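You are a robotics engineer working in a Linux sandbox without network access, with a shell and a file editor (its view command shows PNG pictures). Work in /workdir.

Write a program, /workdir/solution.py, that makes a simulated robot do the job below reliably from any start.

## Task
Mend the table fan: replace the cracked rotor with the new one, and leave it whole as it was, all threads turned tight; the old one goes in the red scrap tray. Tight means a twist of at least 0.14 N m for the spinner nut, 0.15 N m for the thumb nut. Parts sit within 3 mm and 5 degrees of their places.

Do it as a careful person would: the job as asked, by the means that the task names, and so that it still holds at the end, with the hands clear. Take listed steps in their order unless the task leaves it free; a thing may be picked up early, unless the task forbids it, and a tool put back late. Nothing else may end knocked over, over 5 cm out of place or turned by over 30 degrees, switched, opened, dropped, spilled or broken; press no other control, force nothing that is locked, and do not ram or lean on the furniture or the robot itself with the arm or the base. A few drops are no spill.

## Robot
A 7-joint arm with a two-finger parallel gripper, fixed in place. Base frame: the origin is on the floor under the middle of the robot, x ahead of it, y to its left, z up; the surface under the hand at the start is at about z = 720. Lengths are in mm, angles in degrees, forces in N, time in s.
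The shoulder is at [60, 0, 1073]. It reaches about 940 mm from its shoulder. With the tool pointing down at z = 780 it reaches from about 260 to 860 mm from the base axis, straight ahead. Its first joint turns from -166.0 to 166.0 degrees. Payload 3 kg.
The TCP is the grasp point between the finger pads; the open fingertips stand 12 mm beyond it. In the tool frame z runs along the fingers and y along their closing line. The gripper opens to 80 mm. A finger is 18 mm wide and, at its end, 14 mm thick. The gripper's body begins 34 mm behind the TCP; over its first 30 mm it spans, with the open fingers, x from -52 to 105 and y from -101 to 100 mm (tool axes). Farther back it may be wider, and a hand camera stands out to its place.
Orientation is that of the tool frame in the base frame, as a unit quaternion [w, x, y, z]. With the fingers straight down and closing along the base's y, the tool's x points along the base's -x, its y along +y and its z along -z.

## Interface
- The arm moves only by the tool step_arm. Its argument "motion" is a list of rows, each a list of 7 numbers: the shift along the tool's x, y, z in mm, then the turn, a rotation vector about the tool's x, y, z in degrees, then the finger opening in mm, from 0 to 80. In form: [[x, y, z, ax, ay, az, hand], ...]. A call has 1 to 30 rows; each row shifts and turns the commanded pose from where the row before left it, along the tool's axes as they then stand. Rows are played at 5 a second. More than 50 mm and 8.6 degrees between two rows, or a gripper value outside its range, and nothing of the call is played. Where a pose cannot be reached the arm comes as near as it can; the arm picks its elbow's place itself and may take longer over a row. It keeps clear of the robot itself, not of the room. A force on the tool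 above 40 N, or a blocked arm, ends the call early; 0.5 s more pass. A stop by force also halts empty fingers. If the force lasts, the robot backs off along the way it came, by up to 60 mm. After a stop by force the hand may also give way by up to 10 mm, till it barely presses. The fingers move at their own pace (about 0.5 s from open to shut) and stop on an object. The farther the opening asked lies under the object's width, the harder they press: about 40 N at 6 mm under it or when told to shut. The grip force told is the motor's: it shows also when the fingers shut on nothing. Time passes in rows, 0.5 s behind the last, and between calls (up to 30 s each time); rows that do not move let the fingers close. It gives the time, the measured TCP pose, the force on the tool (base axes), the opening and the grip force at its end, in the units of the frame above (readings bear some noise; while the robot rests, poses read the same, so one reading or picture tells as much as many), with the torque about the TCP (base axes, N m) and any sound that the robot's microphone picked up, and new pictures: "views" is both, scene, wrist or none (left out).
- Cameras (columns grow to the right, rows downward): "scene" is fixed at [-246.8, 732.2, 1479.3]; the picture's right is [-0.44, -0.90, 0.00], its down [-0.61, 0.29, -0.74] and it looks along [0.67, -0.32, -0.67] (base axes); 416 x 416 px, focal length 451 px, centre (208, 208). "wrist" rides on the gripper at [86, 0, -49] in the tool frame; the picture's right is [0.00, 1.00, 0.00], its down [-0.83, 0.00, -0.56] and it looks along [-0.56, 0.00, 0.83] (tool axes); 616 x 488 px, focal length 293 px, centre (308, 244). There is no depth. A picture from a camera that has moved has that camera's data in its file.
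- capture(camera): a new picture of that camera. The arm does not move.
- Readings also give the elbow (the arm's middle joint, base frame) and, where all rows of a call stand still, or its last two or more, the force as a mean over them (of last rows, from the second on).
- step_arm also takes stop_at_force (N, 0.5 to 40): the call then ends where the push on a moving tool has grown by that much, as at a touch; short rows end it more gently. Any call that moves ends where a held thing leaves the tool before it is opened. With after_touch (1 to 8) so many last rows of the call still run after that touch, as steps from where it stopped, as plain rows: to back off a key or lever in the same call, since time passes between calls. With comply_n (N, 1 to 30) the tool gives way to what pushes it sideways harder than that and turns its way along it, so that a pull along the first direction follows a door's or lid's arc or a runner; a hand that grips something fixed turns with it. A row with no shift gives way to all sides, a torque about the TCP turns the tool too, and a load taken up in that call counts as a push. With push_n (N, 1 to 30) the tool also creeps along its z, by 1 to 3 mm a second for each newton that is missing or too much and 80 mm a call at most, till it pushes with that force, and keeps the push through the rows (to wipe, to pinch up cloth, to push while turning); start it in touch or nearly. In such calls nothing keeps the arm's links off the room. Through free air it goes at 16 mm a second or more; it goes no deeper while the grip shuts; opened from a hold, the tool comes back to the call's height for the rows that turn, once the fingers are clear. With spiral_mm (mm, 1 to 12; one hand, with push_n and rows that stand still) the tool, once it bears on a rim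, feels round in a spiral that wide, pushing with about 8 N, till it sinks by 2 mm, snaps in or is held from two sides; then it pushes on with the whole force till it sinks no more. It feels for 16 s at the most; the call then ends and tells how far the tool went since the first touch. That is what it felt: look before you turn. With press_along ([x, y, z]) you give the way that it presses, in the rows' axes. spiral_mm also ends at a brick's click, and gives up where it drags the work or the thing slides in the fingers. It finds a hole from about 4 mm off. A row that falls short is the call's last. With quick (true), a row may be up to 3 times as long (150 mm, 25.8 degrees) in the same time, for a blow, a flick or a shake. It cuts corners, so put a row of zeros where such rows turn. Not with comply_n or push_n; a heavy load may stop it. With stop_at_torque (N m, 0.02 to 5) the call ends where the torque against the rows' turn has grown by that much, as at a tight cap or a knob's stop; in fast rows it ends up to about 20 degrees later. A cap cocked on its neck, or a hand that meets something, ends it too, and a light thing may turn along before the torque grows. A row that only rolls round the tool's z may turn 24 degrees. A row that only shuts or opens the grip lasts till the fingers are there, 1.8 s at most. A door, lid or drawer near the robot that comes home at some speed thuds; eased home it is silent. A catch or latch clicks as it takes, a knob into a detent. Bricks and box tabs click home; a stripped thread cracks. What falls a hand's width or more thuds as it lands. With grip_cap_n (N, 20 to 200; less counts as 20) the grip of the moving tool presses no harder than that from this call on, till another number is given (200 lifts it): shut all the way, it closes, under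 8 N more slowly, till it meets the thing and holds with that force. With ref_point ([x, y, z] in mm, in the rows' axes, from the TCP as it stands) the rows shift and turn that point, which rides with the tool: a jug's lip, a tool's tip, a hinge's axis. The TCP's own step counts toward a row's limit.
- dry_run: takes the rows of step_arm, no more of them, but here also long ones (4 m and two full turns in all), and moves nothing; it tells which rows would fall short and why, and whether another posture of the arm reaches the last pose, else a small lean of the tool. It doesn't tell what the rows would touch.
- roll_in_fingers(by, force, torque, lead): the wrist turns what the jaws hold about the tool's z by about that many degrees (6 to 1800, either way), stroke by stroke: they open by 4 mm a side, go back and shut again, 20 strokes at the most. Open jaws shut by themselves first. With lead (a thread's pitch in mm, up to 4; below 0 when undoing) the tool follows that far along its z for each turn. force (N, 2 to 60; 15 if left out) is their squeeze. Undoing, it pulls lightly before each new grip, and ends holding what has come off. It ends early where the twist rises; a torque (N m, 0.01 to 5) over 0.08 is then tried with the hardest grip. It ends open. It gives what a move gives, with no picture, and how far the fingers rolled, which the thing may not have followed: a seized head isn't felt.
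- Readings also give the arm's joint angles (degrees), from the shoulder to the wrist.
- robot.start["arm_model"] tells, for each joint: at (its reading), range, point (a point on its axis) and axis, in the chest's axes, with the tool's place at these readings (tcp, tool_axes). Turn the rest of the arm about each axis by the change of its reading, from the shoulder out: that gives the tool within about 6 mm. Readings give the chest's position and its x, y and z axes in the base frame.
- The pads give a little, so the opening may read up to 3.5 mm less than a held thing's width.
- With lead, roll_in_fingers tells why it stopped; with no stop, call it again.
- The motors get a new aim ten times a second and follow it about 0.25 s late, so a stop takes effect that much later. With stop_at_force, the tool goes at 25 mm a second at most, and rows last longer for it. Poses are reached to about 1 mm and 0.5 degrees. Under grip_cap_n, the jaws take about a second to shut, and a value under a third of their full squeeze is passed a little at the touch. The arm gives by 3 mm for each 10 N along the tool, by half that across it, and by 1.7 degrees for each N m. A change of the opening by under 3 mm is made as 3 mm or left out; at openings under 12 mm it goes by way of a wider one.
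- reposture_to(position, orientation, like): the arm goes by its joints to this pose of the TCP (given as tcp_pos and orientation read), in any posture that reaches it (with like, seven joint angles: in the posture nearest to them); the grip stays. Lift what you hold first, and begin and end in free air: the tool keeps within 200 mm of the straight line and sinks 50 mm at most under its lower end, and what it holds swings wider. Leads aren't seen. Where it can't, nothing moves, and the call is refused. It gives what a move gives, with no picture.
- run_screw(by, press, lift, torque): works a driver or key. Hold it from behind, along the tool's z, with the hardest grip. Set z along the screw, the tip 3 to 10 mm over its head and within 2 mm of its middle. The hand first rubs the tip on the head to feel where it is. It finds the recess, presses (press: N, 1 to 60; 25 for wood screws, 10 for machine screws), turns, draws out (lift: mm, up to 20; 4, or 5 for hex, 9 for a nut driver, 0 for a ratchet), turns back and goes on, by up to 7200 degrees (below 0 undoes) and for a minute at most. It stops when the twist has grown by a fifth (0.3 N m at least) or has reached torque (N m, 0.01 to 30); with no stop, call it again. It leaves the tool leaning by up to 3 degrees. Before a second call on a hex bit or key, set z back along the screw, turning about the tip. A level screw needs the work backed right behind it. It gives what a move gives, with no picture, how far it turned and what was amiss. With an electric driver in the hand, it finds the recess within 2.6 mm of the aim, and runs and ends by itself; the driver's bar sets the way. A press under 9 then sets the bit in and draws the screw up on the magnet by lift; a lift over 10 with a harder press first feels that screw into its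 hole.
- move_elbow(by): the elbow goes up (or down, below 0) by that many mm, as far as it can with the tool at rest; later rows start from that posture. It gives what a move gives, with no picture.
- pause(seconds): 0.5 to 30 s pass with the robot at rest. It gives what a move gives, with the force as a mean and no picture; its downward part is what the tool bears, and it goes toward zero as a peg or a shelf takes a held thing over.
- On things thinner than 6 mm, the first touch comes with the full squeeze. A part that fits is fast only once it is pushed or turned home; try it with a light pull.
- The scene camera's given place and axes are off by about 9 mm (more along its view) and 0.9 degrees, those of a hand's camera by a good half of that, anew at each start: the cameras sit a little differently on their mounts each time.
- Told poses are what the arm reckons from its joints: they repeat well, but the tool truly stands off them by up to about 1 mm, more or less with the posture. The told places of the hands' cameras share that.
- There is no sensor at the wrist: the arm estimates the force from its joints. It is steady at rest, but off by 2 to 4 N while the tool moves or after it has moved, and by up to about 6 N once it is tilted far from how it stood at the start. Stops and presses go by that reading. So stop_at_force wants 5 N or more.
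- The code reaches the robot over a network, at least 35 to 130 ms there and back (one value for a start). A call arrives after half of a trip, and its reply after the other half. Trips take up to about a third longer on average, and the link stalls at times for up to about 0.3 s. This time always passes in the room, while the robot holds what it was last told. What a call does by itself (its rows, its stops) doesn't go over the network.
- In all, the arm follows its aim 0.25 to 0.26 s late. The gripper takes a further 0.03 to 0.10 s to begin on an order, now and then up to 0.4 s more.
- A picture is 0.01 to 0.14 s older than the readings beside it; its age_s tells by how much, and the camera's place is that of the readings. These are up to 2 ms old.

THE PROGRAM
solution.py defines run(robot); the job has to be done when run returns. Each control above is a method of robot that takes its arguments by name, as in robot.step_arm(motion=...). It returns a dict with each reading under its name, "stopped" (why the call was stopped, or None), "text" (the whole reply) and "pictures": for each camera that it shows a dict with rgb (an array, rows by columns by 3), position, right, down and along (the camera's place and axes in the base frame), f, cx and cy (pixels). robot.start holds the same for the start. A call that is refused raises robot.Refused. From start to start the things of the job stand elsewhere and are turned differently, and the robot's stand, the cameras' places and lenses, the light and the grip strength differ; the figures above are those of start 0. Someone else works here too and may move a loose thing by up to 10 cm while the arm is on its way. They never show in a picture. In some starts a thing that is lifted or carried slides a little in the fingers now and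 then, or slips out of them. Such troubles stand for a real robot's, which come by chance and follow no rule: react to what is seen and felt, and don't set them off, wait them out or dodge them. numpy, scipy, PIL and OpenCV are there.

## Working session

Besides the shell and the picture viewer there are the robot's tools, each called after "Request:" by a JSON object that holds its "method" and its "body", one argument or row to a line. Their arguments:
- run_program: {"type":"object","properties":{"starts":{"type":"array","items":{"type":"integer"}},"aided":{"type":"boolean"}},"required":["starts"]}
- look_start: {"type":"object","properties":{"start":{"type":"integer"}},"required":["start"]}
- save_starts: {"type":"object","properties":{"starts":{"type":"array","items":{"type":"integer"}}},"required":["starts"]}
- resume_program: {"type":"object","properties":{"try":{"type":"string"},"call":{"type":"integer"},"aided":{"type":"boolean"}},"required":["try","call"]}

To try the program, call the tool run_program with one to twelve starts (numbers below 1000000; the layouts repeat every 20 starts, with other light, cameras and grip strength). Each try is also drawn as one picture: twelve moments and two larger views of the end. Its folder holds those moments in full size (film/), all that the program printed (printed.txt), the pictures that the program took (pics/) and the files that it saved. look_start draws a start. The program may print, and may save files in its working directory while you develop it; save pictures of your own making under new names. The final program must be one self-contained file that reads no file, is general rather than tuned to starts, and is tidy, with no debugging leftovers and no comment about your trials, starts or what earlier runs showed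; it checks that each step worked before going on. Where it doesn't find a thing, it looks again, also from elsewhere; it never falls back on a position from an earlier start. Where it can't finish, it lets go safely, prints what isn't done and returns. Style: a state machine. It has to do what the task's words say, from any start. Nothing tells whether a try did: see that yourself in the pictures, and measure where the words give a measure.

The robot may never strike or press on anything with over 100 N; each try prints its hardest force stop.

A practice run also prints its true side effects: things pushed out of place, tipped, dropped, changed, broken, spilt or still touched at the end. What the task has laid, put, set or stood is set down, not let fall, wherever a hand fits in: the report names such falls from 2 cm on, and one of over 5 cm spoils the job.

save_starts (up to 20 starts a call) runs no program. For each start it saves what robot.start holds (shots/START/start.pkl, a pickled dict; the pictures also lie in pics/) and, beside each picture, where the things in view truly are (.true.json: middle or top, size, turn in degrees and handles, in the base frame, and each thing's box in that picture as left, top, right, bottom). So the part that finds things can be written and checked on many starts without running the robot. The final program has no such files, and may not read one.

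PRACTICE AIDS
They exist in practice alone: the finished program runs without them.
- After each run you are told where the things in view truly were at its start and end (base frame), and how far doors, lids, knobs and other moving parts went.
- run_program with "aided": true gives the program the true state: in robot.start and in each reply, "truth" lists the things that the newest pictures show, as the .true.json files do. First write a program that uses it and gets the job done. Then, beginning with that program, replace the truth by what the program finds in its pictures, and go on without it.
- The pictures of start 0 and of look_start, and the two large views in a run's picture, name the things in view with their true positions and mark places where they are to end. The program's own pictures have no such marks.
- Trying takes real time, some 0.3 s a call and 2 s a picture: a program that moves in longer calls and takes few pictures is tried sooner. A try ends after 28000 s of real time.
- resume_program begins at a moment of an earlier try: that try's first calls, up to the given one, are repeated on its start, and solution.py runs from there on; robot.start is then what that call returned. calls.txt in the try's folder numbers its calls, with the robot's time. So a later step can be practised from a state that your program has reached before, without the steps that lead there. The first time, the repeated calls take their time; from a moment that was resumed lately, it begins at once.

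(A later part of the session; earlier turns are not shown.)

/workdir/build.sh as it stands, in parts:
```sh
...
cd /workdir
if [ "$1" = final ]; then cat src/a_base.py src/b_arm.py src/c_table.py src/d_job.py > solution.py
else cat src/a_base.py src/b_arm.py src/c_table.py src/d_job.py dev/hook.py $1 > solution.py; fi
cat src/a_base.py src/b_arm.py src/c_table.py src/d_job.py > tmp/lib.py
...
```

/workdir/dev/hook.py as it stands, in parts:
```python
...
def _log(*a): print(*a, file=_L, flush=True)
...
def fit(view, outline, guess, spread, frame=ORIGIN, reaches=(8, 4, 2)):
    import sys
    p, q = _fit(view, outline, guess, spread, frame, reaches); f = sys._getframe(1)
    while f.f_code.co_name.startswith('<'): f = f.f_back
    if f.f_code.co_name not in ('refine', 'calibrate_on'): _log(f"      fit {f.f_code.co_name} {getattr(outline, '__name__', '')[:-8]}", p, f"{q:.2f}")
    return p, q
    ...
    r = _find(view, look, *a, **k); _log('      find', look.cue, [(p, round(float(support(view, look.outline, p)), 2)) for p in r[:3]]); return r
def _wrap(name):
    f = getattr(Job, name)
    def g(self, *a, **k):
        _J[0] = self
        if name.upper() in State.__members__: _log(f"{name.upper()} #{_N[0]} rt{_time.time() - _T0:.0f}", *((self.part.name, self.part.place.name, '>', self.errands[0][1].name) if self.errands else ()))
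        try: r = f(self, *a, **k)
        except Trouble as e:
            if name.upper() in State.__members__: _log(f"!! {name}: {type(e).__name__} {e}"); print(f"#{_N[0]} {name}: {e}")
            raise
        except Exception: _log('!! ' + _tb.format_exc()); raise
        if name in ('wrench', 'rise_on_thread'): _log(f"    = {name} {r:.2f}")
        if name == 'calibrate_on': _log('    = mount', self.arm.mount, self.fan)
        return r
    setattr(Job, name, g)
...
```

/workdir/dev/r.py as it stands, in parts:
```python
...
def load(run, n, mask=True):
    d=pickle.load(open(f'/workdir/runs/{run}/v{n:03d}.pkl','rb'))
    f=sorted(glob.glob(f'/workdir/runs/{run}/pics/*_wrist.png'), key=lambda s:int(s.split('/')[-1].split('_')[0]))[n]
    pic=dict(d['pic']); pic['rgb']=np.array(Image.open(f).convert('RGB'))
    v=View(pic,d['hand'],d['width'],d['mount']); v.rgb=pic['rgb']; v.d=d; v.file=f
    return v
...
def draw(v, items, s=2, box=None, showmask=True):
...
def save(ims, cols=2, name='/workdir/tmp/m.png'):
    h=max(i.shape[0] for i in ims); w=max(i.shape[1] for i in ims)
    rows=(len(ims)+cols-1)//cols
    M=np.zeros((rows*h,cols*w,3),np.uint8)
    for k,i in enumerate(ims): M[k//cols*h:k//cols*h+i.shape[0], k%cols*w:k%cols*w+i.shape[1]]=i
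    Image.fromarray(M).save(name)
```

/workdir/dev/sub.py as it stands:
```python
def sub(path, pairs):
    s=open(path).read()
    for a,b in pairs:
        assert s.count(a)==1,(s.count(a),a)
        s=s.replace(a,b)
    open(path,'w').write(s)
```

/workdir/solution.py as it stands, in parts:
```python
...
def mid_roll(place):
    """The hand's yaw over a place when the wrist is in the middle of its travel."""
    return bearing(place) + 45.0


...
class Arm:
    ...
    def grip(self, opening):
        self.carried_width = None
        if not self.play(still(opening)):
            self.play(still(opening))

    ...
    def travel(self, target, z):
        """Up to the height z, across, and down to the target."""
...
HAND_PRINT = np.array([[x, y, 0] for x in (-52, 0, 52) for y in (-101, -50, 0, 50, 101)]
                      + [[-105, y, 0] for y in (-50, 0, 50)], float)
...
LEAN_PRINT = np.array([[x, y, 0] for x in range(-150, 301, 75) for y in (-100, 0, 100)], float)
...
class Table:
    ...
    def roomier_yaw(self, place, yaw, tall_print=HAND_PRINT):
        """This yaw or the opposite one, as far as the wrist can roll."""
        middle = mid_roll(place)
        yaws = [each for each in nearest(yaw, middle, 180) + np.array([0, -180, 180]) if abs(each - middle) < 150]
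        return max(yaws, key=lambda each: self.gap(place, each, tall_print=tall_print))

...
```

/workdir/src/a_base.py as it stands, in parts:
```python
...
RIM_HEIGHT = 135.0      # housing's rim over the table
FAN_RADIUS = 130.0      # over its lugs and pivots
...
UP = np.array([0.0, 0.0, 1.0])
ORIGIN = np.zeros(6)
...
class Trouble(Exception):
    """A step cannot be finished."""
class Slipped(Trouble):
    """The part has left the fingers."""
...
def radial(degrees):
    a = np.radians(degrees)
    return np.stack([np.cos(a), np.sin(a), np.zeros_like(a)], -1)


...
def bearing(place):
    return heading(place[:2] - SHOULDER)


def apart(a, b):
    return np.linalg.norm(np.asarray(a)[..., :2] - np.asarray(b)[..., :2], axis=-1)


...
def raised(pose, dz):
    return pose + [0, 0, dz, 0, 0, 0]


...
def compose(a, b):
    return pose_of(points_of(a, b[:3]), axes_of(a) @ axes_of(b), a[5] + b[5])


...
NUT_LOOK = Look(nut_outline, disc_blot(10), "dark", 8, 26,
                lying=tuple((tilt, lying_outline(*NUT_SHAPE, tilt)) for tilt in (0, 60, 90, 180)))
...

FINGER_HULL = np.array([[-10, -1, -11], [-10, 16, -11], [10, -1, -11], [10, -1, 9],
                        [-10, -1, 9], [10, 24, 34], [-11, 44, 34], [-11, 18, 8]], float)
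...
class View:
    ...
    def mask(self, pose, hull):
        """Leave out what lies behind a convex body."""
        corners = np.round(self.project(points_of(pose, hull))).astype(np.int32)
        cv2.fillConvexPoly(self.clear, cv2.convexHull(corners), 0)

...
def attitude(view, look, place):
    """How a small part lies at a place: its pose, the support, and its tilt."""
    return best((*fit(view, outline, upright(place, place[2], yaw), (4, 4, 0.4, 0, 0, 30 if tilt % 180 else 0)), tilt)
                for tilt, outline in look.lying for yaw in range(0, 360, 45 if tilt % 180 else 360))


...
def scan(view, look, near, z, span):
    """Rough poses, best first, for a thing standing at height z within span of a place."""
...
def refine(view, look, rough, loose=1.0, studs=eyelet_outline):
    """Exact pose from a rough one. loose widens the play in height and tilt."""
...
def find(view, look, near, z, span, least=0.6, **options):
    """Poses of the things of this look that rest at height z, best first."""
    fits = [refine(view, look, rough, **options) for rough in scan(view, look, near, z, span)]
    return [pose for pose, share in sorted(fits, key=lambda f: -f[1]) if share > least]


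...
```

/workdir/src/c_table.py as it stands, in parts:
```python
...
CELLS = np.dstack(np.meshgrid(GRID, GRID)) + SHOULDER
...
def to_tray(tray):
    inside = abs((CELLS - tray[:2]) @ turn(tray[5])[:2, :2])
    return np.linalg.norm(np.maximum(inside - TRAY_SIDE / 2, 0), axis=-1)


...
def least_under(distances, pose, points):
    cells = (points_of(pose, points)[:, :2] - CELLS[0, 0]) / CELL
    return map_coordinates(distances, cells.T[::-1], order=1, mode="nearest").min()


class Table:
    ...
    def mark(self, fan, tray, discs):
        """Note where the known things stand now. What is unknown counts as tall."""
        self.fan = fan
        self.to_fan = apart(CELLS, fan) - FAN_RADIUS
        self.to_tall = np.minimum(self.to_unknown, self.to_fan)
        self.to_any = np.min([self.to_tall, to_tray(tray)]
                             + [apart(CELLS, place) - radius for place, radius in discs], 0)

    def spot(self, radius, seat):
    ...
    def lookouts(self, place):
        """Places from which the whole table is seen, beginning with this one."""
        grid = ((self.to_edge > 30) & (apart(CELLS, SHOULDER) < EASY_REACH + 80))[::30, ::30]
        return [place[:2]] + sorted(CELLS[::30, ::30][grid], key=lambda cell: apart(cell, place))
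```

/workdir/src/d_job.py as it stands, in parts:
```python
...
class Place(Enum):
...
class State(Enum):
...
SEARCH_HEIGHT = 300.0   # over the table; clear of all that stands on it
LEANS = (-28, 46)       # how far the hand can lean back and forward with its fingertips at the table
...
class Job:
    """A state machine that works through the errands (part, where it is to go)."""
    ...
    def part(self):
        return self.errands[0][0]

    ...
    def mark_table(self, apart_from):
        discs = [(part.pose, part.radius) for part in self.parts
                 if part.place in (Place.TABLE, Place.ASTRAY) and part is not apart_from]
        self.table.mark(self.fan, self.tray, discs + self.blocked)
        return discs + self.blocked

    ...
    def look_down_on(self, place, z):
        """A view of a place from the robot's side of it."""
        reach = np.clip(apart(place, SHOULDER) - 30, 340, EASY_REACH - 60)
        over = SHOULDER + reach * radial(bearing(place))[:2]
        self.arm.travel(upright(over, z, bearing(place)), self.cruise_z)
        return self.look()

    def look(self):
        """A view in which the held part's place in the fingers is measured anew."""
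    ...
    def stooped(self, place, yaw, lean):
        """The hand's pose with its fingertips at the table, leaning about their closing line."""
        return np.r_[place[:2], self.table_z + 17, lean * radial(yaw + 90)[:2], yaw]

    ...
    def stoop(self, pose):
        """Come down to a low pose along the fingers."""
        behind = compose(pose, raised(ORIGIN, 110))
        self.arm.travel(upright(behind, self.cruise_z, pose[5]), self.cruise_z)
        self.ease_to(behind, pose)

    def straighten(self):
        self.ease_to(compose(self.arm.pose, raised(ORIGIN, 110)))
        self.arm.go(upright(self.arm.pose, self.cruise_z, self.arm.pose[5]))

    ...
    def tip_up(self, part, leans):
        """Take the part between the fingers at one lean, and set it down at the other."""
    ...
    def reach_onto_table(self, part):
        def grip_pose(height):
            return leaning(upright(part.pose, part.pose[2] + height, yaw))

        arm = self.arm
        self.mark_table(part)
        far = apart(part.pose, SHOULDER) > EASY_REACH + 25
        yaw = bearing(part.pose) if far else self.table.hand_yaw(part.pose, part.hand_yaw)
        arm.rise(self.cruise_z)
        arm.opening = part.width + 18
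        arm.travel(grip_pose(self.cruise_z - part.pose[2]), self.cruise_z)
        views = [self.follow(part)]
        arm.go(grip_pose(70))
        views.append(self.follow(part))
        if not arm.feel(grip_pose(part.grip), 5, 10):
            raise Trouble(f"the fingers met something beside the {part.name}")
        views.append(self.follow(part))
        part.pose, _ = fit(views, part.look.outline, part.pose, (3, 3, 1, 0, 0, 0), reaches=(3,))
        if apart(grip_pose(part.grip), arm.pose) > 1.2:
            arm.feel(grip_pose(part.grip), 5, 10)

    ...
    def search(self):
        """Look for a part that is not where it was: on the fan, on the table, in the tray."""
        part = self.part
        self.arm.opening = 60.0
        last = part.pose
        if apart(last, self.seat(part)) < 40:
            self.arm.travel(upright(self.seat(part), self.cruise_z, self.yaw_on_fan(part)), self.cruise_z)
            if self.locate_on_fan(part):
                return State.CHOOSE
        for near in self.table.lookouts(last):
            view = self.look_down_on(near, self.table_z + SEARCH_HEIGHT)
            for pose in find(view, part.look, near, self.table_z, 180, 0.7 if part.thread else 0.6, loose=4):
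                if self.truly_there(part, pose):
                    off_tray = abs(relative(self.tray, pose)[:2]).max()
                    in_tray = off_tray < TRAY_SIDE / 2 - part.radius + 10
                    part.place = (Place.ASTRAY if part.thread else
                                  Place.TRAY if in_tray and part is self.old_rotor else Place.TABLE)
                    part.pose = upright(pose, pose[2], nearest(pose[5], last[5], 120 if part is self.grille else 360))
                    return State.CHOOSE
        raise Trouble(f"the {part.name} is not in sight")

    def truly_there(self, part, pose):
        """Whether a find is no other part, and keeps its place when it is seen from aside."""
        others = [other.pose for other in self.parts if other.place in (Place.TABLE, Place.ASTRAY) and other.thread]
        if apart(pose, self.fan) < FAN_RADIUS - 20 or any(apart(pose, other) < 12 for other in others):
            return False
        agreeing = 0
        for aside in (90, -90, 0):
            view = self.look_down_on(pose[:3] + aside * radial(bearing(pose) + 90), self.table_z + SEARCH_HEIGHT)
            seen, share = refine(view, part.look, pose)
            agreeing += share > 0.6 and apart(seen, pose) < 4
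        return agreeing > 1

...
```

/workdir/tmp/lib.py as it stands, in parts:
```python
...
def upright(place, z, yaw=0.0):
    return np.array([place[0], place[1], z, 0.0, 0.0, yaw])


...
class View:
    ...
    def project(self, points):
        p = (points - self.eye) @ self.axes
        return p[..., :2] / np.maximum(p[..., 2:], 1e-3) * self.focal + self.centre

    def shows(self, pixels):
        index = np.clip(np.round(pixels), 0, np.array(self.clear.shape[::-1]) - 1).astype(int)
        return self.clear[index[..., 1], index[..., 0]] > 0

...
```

View /workdir/tmp/m.png

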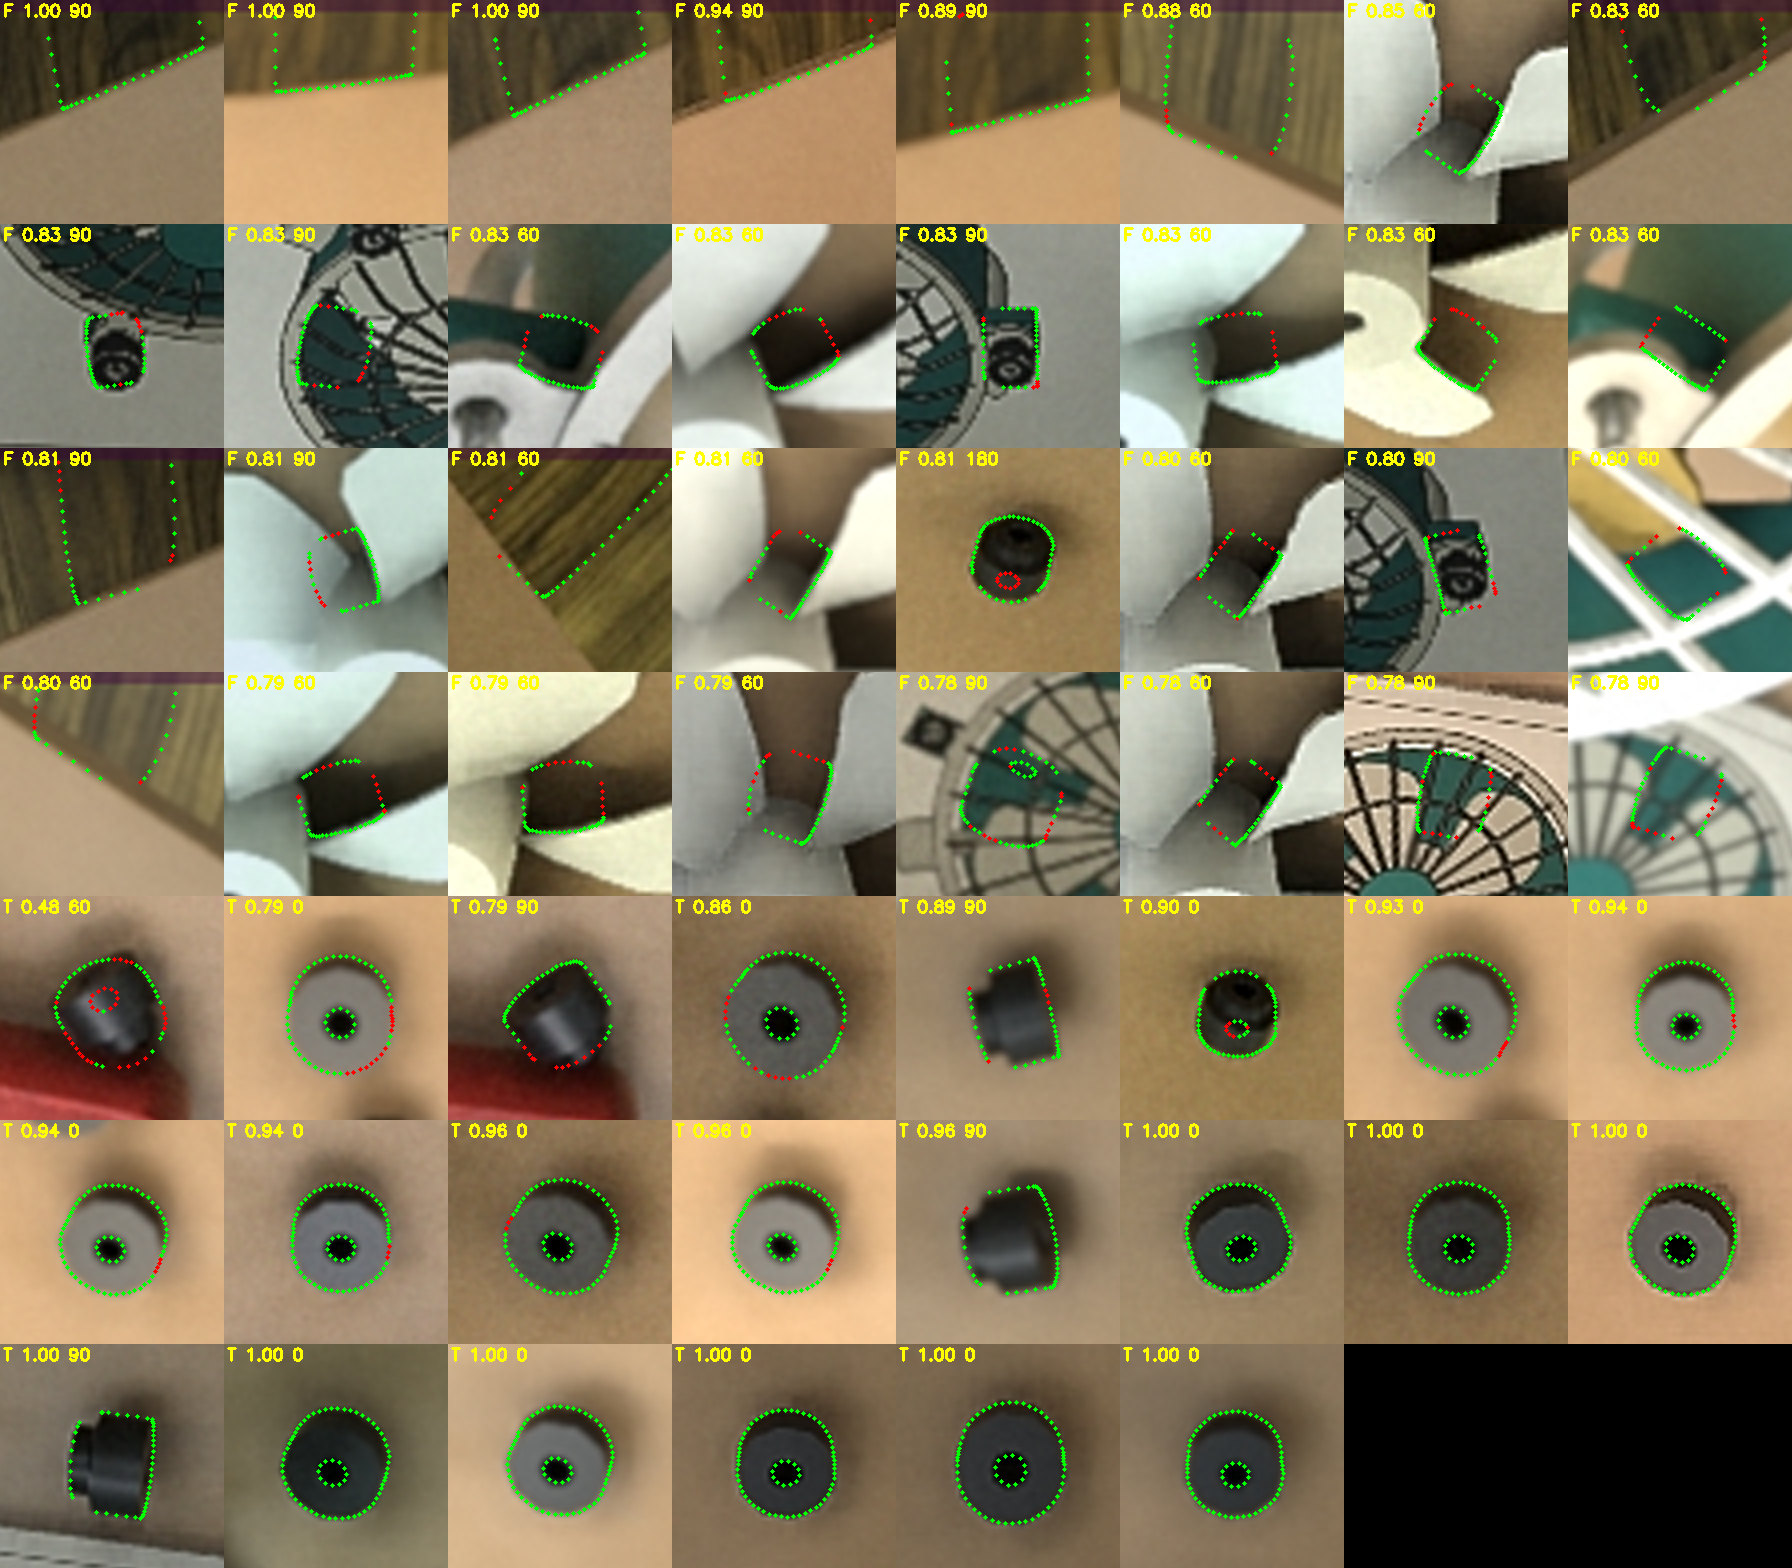

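```bash
cd /workdir && cat dev/sub.py && python3 - <<'EOF'
import sys; sys.path.insert(0,'dev')
from sub import sub
sub('src/a_base.py',[("""FINGER_HULL = np""","""FAN_HULL = np.concatenate([radius * radial(np.arange(24) * 15.0) + UP * z
                           for radius, z in ((FAN_RADIUS, 20), (FAN_RADIUS, -10), (100, -RIM_HEIGHT))])
FINGER_HULL = np""")])
sub('src/c_table.py',[("""        self.to_any = np.min([self.to_tall, to_tray(tray)]
                             + [apart(CELLS, place) - radius for place, radius in discs], 0)
""","""        to_discs = [apart(CELLS, place) - radius for place, radius in discs]
        self.to_any = np.min([self.to_tall, to_tray(tray), *to_discs], 0)
        self.to_taken = np.min([self.to_edge - 5, self.to_unknown, self.to_fan + 20, *to_discs], 0)

    def vacant(self, place):
        \"\"\"Whether a place is on the table or in the tray, and nothing else is known to be there.\"\"\"
        return least_under(self.to_taken, place, [ORIGIN[:3]]) > 0
""")])
sub('src/d_job.py',[("""        for near in self.table.lookouts(last):
            view = self.look_down_on(near, self.table_z + SEARCH_HEIGHT)
            for pose in find(view, part.look, near, self.table_z, 180, 0.7 if part.thread else 0.6, loose=4):
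                if self.truly_there(part, pose):
""","""        self.mark_table(part)
        for near in self.table.lookouts(last):
            view = self.look_down_on(near, self.table_z + SEARCH_HEIGHT)
            view.mask(self.fan, FAN_HULL)
            for rough in filter(self.table.vacant, scan(view, part.look, near, self.table_z, 180)):
                pose, share = refine(view, part.look, rough, loose=4)
                if share > (0.75 if part.thread else 0.6) and self.truly_there(part, pose):
"""),
('''        """Whether a find is no other part, and keeps its place when it is seen from aside."""
        others = [other.pose for other in self.parts if other.place in (Place.TABLE, Place.ASTRAY) and other.thread]
        if apart(pose, self.fan) < FAN_RADIUS - 20 or any(apart(pose, other) < 12 for other in others):
            return False
''','''        """Whether a find keeps its place when it is seen from aside."""
''')])
EOF
./build.sh && cd dev && cat > q10.py <<'EOF'
from r import *
import os,re,time
from multiprocessing import Pool
T=pickle.load(open('/workdir/tmp/tables.pkl','rb'))
def one(a):
    run,r,z,tilt,n=a; out=[]
    fan0,tray,rot,table=T[int(run[9:])%20]; table.__class__=Table
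    for i in (n-1,n,n+1,n+2):
        v=load(run,i); fan=v.d['fan']; tz=fan[2]-135
        table.mark(fan,tray,[(rot,88)]); v.mask(fan,FAN_HULL)
        TT=[t for t in v.d['truth'] or [] if t['name']=='thumb nut']
        tgt=[t for t in TT if abs(apart(t['centre'],fan)-r)<4 and abs(t['centre'][2]-z)<3]
        near=v.hand[:2]+30*radial(bearing(v.hand))[:2]
        C=list(filter(table.vacant,scan(v,NUT_LOOK,near,tz,180)))
        R=[attitude(v,NUT_LOOK,c) for c in C]
        s=[]
        for k,(p,q,t) in enumerate(R):
            real=[x for x in TT if apart(p,x['centre'])<6 and x['centre'][2]<740]
            if real and real[0] in tgt: s.append(f"*{k}:{q:.2f}")
            elif not real and q>0.6: s.append(f"F{k}:{q:.2f}@{apart(p,fan):.0f}")
        out.append(f"n{len(C)} "+' '.join(s)+('' if tgt else ' (out)'))
    print(run[9:],f'r{r} t{tilt}',' | '.join(out),flush=True)
A=[]
for run in sorted(r for r in os.listdir('/workdir/runs') if r.startswith('014')):
    for l in open(f'/workdir/runs/{run}/printed.txt'):
        m=re.search(r'r (\d+) z (\d+) tilt (\d+).* pics (\d+)',l)
        if m and 700<int(m[2])<740: A.append((run,*map(int,m.groups())))
Pool(2).map(one,A,1)
EOF
OMP_NUM_THREADS=1 python3 q10.py
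```

```text
def sub(path, pairs):
    s=open(path).read()
    for a,b in pairs:
        assert s.count(a)==1,(s.count(a),a)
        s=s.replace(a,b)
    open(path,'w').write(s)
1612 tmp/lib.py
0 r217 t0 n2 *0:1.00 | n3 *0:1.00 | n1 *0:1.00 | n3 *0:1.00
0 r273 t90 n3 *0:1.00 | n1 *0:1.00 | n1 *0:1.00 | n2 *0:1.00 *1:0.78
0 r166 t0 n3 *1:1.00 | n5 *1:1.00 | n4 *1:1.00 | n5 *1:1.00
1 r163 t0 n1 *0:1.00 | n4 *0:1.00 | n1 *0:0.96 | n6 
1 r171 t0 n2 *1:1.00 | n5 *0:0.99 | n2 *0:1.00 | n5 
1 r251 t58 n5 *0:1.00 F1:0.74@237 F2:0.76@228 F3:0.70@225 F4:0.74@232 | n4 *0:1.00 F3:0.64@454 | n2 *0:1.00 | n5 *0:0.84 F1:0.62@456 F2:0.63@212
10 r278 t0 n4 *0:1.00 F1:0.78@249 F2:0.87@291 F3:0.79@268 | n4 *0:1.00 F1:0.61@243 | n4 *0:1.00 | n5 *0:1.00
10 r174 t90 n4 F0:0.78@252 F1:0.78@239 F2:0.78@243 F3:0.77@272 | n0  | n2 F0:0.66@412 | n0 
11 r190 t90 n6 F2:0.63@175 F3:0.61@225 F5:0.64@210 | n0  | n0  | n0 
14 r214 t0 n1 *0:1.00 | n1 *0:1.00 | n1 *0:1.00 | n2 *0:1.00
11 r272 t0 n4 *0:1.00 F1:0.80@184 F2:0.76@201 F3:0.87@230 | n5 *0:1.00 | n5 *0:1.00 F1:0.62@184 | n6 *0:1.00
14 r161 t90 n4  | n2  | n2 *0:0.96 | n1 
15 r131 t0 n2 *0:1.00 F1:0.61@233 | n3 *0:1.00 | n3 *0:1.00 | n3 *0:1.00
15 r216 t0 n2 *1:1.00 | n2 *1:1.00 | n2 *1:1.00 | n2 *1:1.00
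2 r245 t0 n1 *0:1.00 | n1 *0:1.00 | n1 *0:1.00 | n1 *0:1.00
3 r225 t0 n1 *0:1.00 | n1 *0:1.00 | n2 *0:1.00 | n1 *0:1.00
2 r134 t0 n3 F0:0.67@297 F1:0.67@278 F2:0.70@312 | n5  | n1 F0:0.64@327 | n0 
3 r478 t90 n1  | n2 *0:1.00 *1:0.90 | n2 *0:1.00 F1:0.81@482 | n2 *0:0.97 *1:0.86
4 r200 t0 n1 *0:1.00 | n1 *0:1.00 | n1 *0:1.00 | n2 *0:1.00
4 r197 t0 n1 *0:1.00 | n1 *0:1.00 | n2 *0:1.00 | n1 *0:1.00
4 r145 t0 n2 *1:1.00 | n2 *1:1.00 | n2 *1:1.00 | n1 
5 r188 t0 n4 *0:1.00 F1:0.78@231 F2:0.78@231 F3:0.78@232 | n5 *0:0.94 F4:0.63@232 | n4 *0:0.96 | n6 *0:1.00
5 r174 t0 n7 *1:1.00 F2:0.68@227 F3:0.68@231 F4:0.64@236 F5:0.67@228 F6:0.62@226 | n8 *1:0.99 | n8 *1:0.94 F7:0.70@236 | n8 *0:1.00
6 r184 t0 n5 *0:0.99 F1:0.80@189 F2:0.78@208 F3:0.70@370 F4:0.87@335 | n5 *0:0.94 F1:0.72@189 | n5 *0:0.97 F1:0.72@186 | n5 *0:0.93 F1:0.68@192 F4:0.72@254
8 r199 t0 n1 *0:1.00 | n2 *0:1.00 | n2 *0:1.00 | n2 *0:1.00
8 r252 t0 n2 *0:1.00 | n2 *0:1.00 | n2 *0:1.00 | n2 *0:1.00
6 r192 t90 n7 *1:0.70 *2:0.79 F4:0.64@233 | n8 *1:0.79 F2:0.63@190 F3:0.67@207 F4:0.78@342 F6:0.64@397 F7:0.74@369 | n8 *1:0.48 F2:0.68@188 F3:0.70@207 F4:0.72@185 F5:0.80@235 | n8 *0:0.72 F2:0.67@202 F4:0.61@189 F7:0.78@335
```

```bash
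cd /workdir/dev && cat > q11.py <<'EOF'
from r import *
T=pickle.load(open('/workdir/tmp/tables.pkl','rb'))
ims=[]
for run,i,r in (('014_start10',61,174),('014_start11',62,190),('014_start14',61,161),('014_start2',62,134)):
    fan0,tray,rot,table=T[int(run[9:])%20]; table.__class__=Table
    v=load(run,i); fan=v.d['fan']; table.mark(fan,tray,[(rot,88)]); v.mask(fan,FAN_HULL)
    t=[t for t in v.d['truth'] if t['name']=='thumb nut' and abs(apart(t['centre'],fan)-r)<4][0]; c=upright(t['centre'],720)
    print(run,c,[round(least_under(m,c,[ORIGIN[:3]])) for m in (table.to_edge,table.to_unknown,table.to_fan,table.to_any)],v.shows(v.project(c[:3])))
    im=draw(v,[],1).copy(); cv2.circle(im,tuple(int(x) for x in v.project(c[:3])),22,(255,0,0),1); ims.append(im)
save(ims,2)
EOF
python3 q11.py
```

```text
014_start10 [456.0 561.0 720.0   0.0   0.0   0.0] [250, 69, 44, 44] False
014_start11 [416.0 546.0 720.0   0.0   0.0   0.0] [268, 0, 60, 0] True
014_start14 [346.0 565.0 720.0   0.0   0.0   0.0] [281, 114, 31, 31] False
014_start2 [513.0 610.0 720.0   0.0   0.0   0.0] [210, 113, 4, 4] False
```

View /workdir/tmp/m.png

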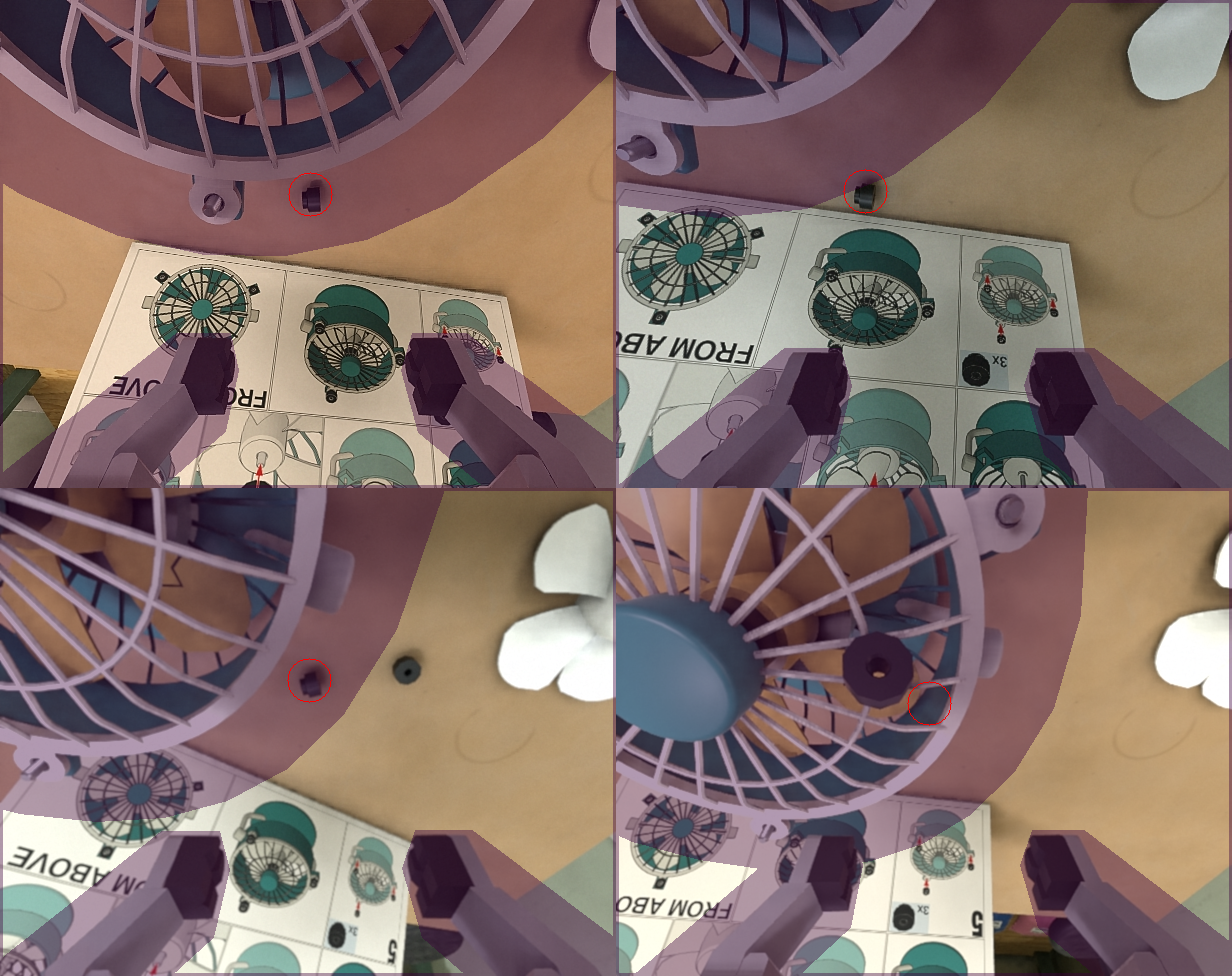

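```bash
cd /workdir && python3 - <<'EOF'
import sys; sys.path.insert(0,'dev')
from sub import sub
sub('src/a_base.py',[("""FAN_HULL = np.concatenate([radius * radial(np.arange(24) * 15.0) + UP * z
                           for radius, z in ((FAN_RADIUS, 20), (FAN_RADIUS, -10), (100, -RIM_HEIGHT))])
""","""FAN_HULL = np.concatenate([102 * radial(np.arange(24) * 15.0) + UP * z for z in (5, -RIM_HEIGHT)])
""")])
sub('src/d_job.py',[("""        behind = compose(pose, raised(ORIGIN, 110))
        self.arm.travel""","""        behind = compose(pose, raised(ORIGIN, 110))
        if least_under(self.table.to_unknown, pose, HAND_PRINT) <= 0:
            raise Trouble("the hand has no room to stoop")
        self.arm.travel""")])
sub('dev/hook.py',[("('refine', 'calibrate_on')","('refine', 'calibrate_on', 'attitude')"),
("def _wrap(name):","""_att = attitude
def attitude(view, look, place):
    r = _att(view, look, place); _log('      attitude', r[0], f'{r[1]:.2f}', r[2]); return r
def _wrap(name):""")])
EOF
cat > dev/drop3.py <<'EOF'

# ---- fault injection (practice only): strand parts and let SEARCH / RESCUE recover
_rng = np.random.default_rng()
_put_on = Job.put_on
_MODES = {}
def _true(self, part):
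    T = [t for t in self.arm.reply.get('truth') or [] if t['name'] == part.name and t['centre'][2] < 780]
    return [(np.round(t['centre']).tolist(), t['tilt'], round(apart(t['centre'], self.fan))) for t in T]
def _inject(self):
    part, arm = self.part, self.arm
    if not _MODES.get(part):
        print('RECOVERED', part.name, f"{arm.reply['time_s']:.0f}s"); return _put_on(self)
    mode = _MODES[part].pop(0); self.setbacks = part.rescues = 0
    print('INJECT', mode, part.name, f"#{_N[0]} {arm.reply['time_s']:.0f}s")
    self.mark_table(part)
    if mode == 'near':
        for _ in range(100):
            p = self.fan[:3] + _rng.uniform(128, 170) * radial(bearing(self.fan) + 180 + _rng.uniform(-100, 100))
            if least_under(self.table.to_edge, upright(p, 0), [ORIGIN[:3]]) > 70 and least_under(to_tray(self.tray), upright(p, 0), [ORIGIN[:3]]) > 25: break
        arm.travel(upright(p, self.cruise_z, mid_roll(p)), self.cruise_z)
        arm.grip(part.width + 6)
    else:
        spot = upright(self.table.spot(105, self.fan), self.table_z)
        self.stoop(self.stooped(spot, self.table.roomier_yaw(spot, bearing(spot) + 90, LEAN_PRINT), 0))
        arm.grip(part.width + 12)
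        for _ in range(mode): self.tip_up(part, LEANS[::-1] if _rng.random() < 0.5 and mode == 1 else LEANS)
        self.straighten()
        arm.look(); print('   lies', _true(self, part))
    raise Slipped('injected')
Job.put_on = _inject
_rescue = Job.rescue
def _prescue(self):
    n = _N[0]
    s = _rescue(self)
    print(f'   rescue #{n} ->', s.name, self.part.place.name); return s
Job.rescue = _prescue
_examine = Job.examine
def _pexamine(self, part):
    t = _examine(self, part); print('   examine', t, part.pose, _true(self, part)); return t
Job.examine = _pexamine
_search = Job.search
def _psearch(self):
    n, t = _N[0], self.arm.reply['time_s']
    s = _search(self); print(f"   search #{n} {self.arm.reply['time_s'] - t:.0f}s", self.part.place.name, self.part.pose[:2], _true(self, self.part)); return s
Job.search = _psearch
_init = Job.__init__
def _tinit(self, robot):
    _init(self, robot); _setup(self); self.errands_left = len(self.errands)
Job.__init__ = _tinit
Job.screw_on = lambda self: State.DONE
EOF
cat > dev/drop3n.py <<'EOF'
def _setup(self):
    nut = self.nuts[0]
    self.errands = [(nut, Place.TABLE), (nut, Place.FAN)]
    _MODES[nut] = [[1, 2, 'near'], [2, 'near', 1], ['near', 1, 2]][_rng.integers(3)]
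EOF
./build.sh "dev/drop3.py dev/drop3n.py"; python3 -m pyflakes solution.py
```

```text
1613 tmp/lib.py
python3.13: No module named pyflakes
```

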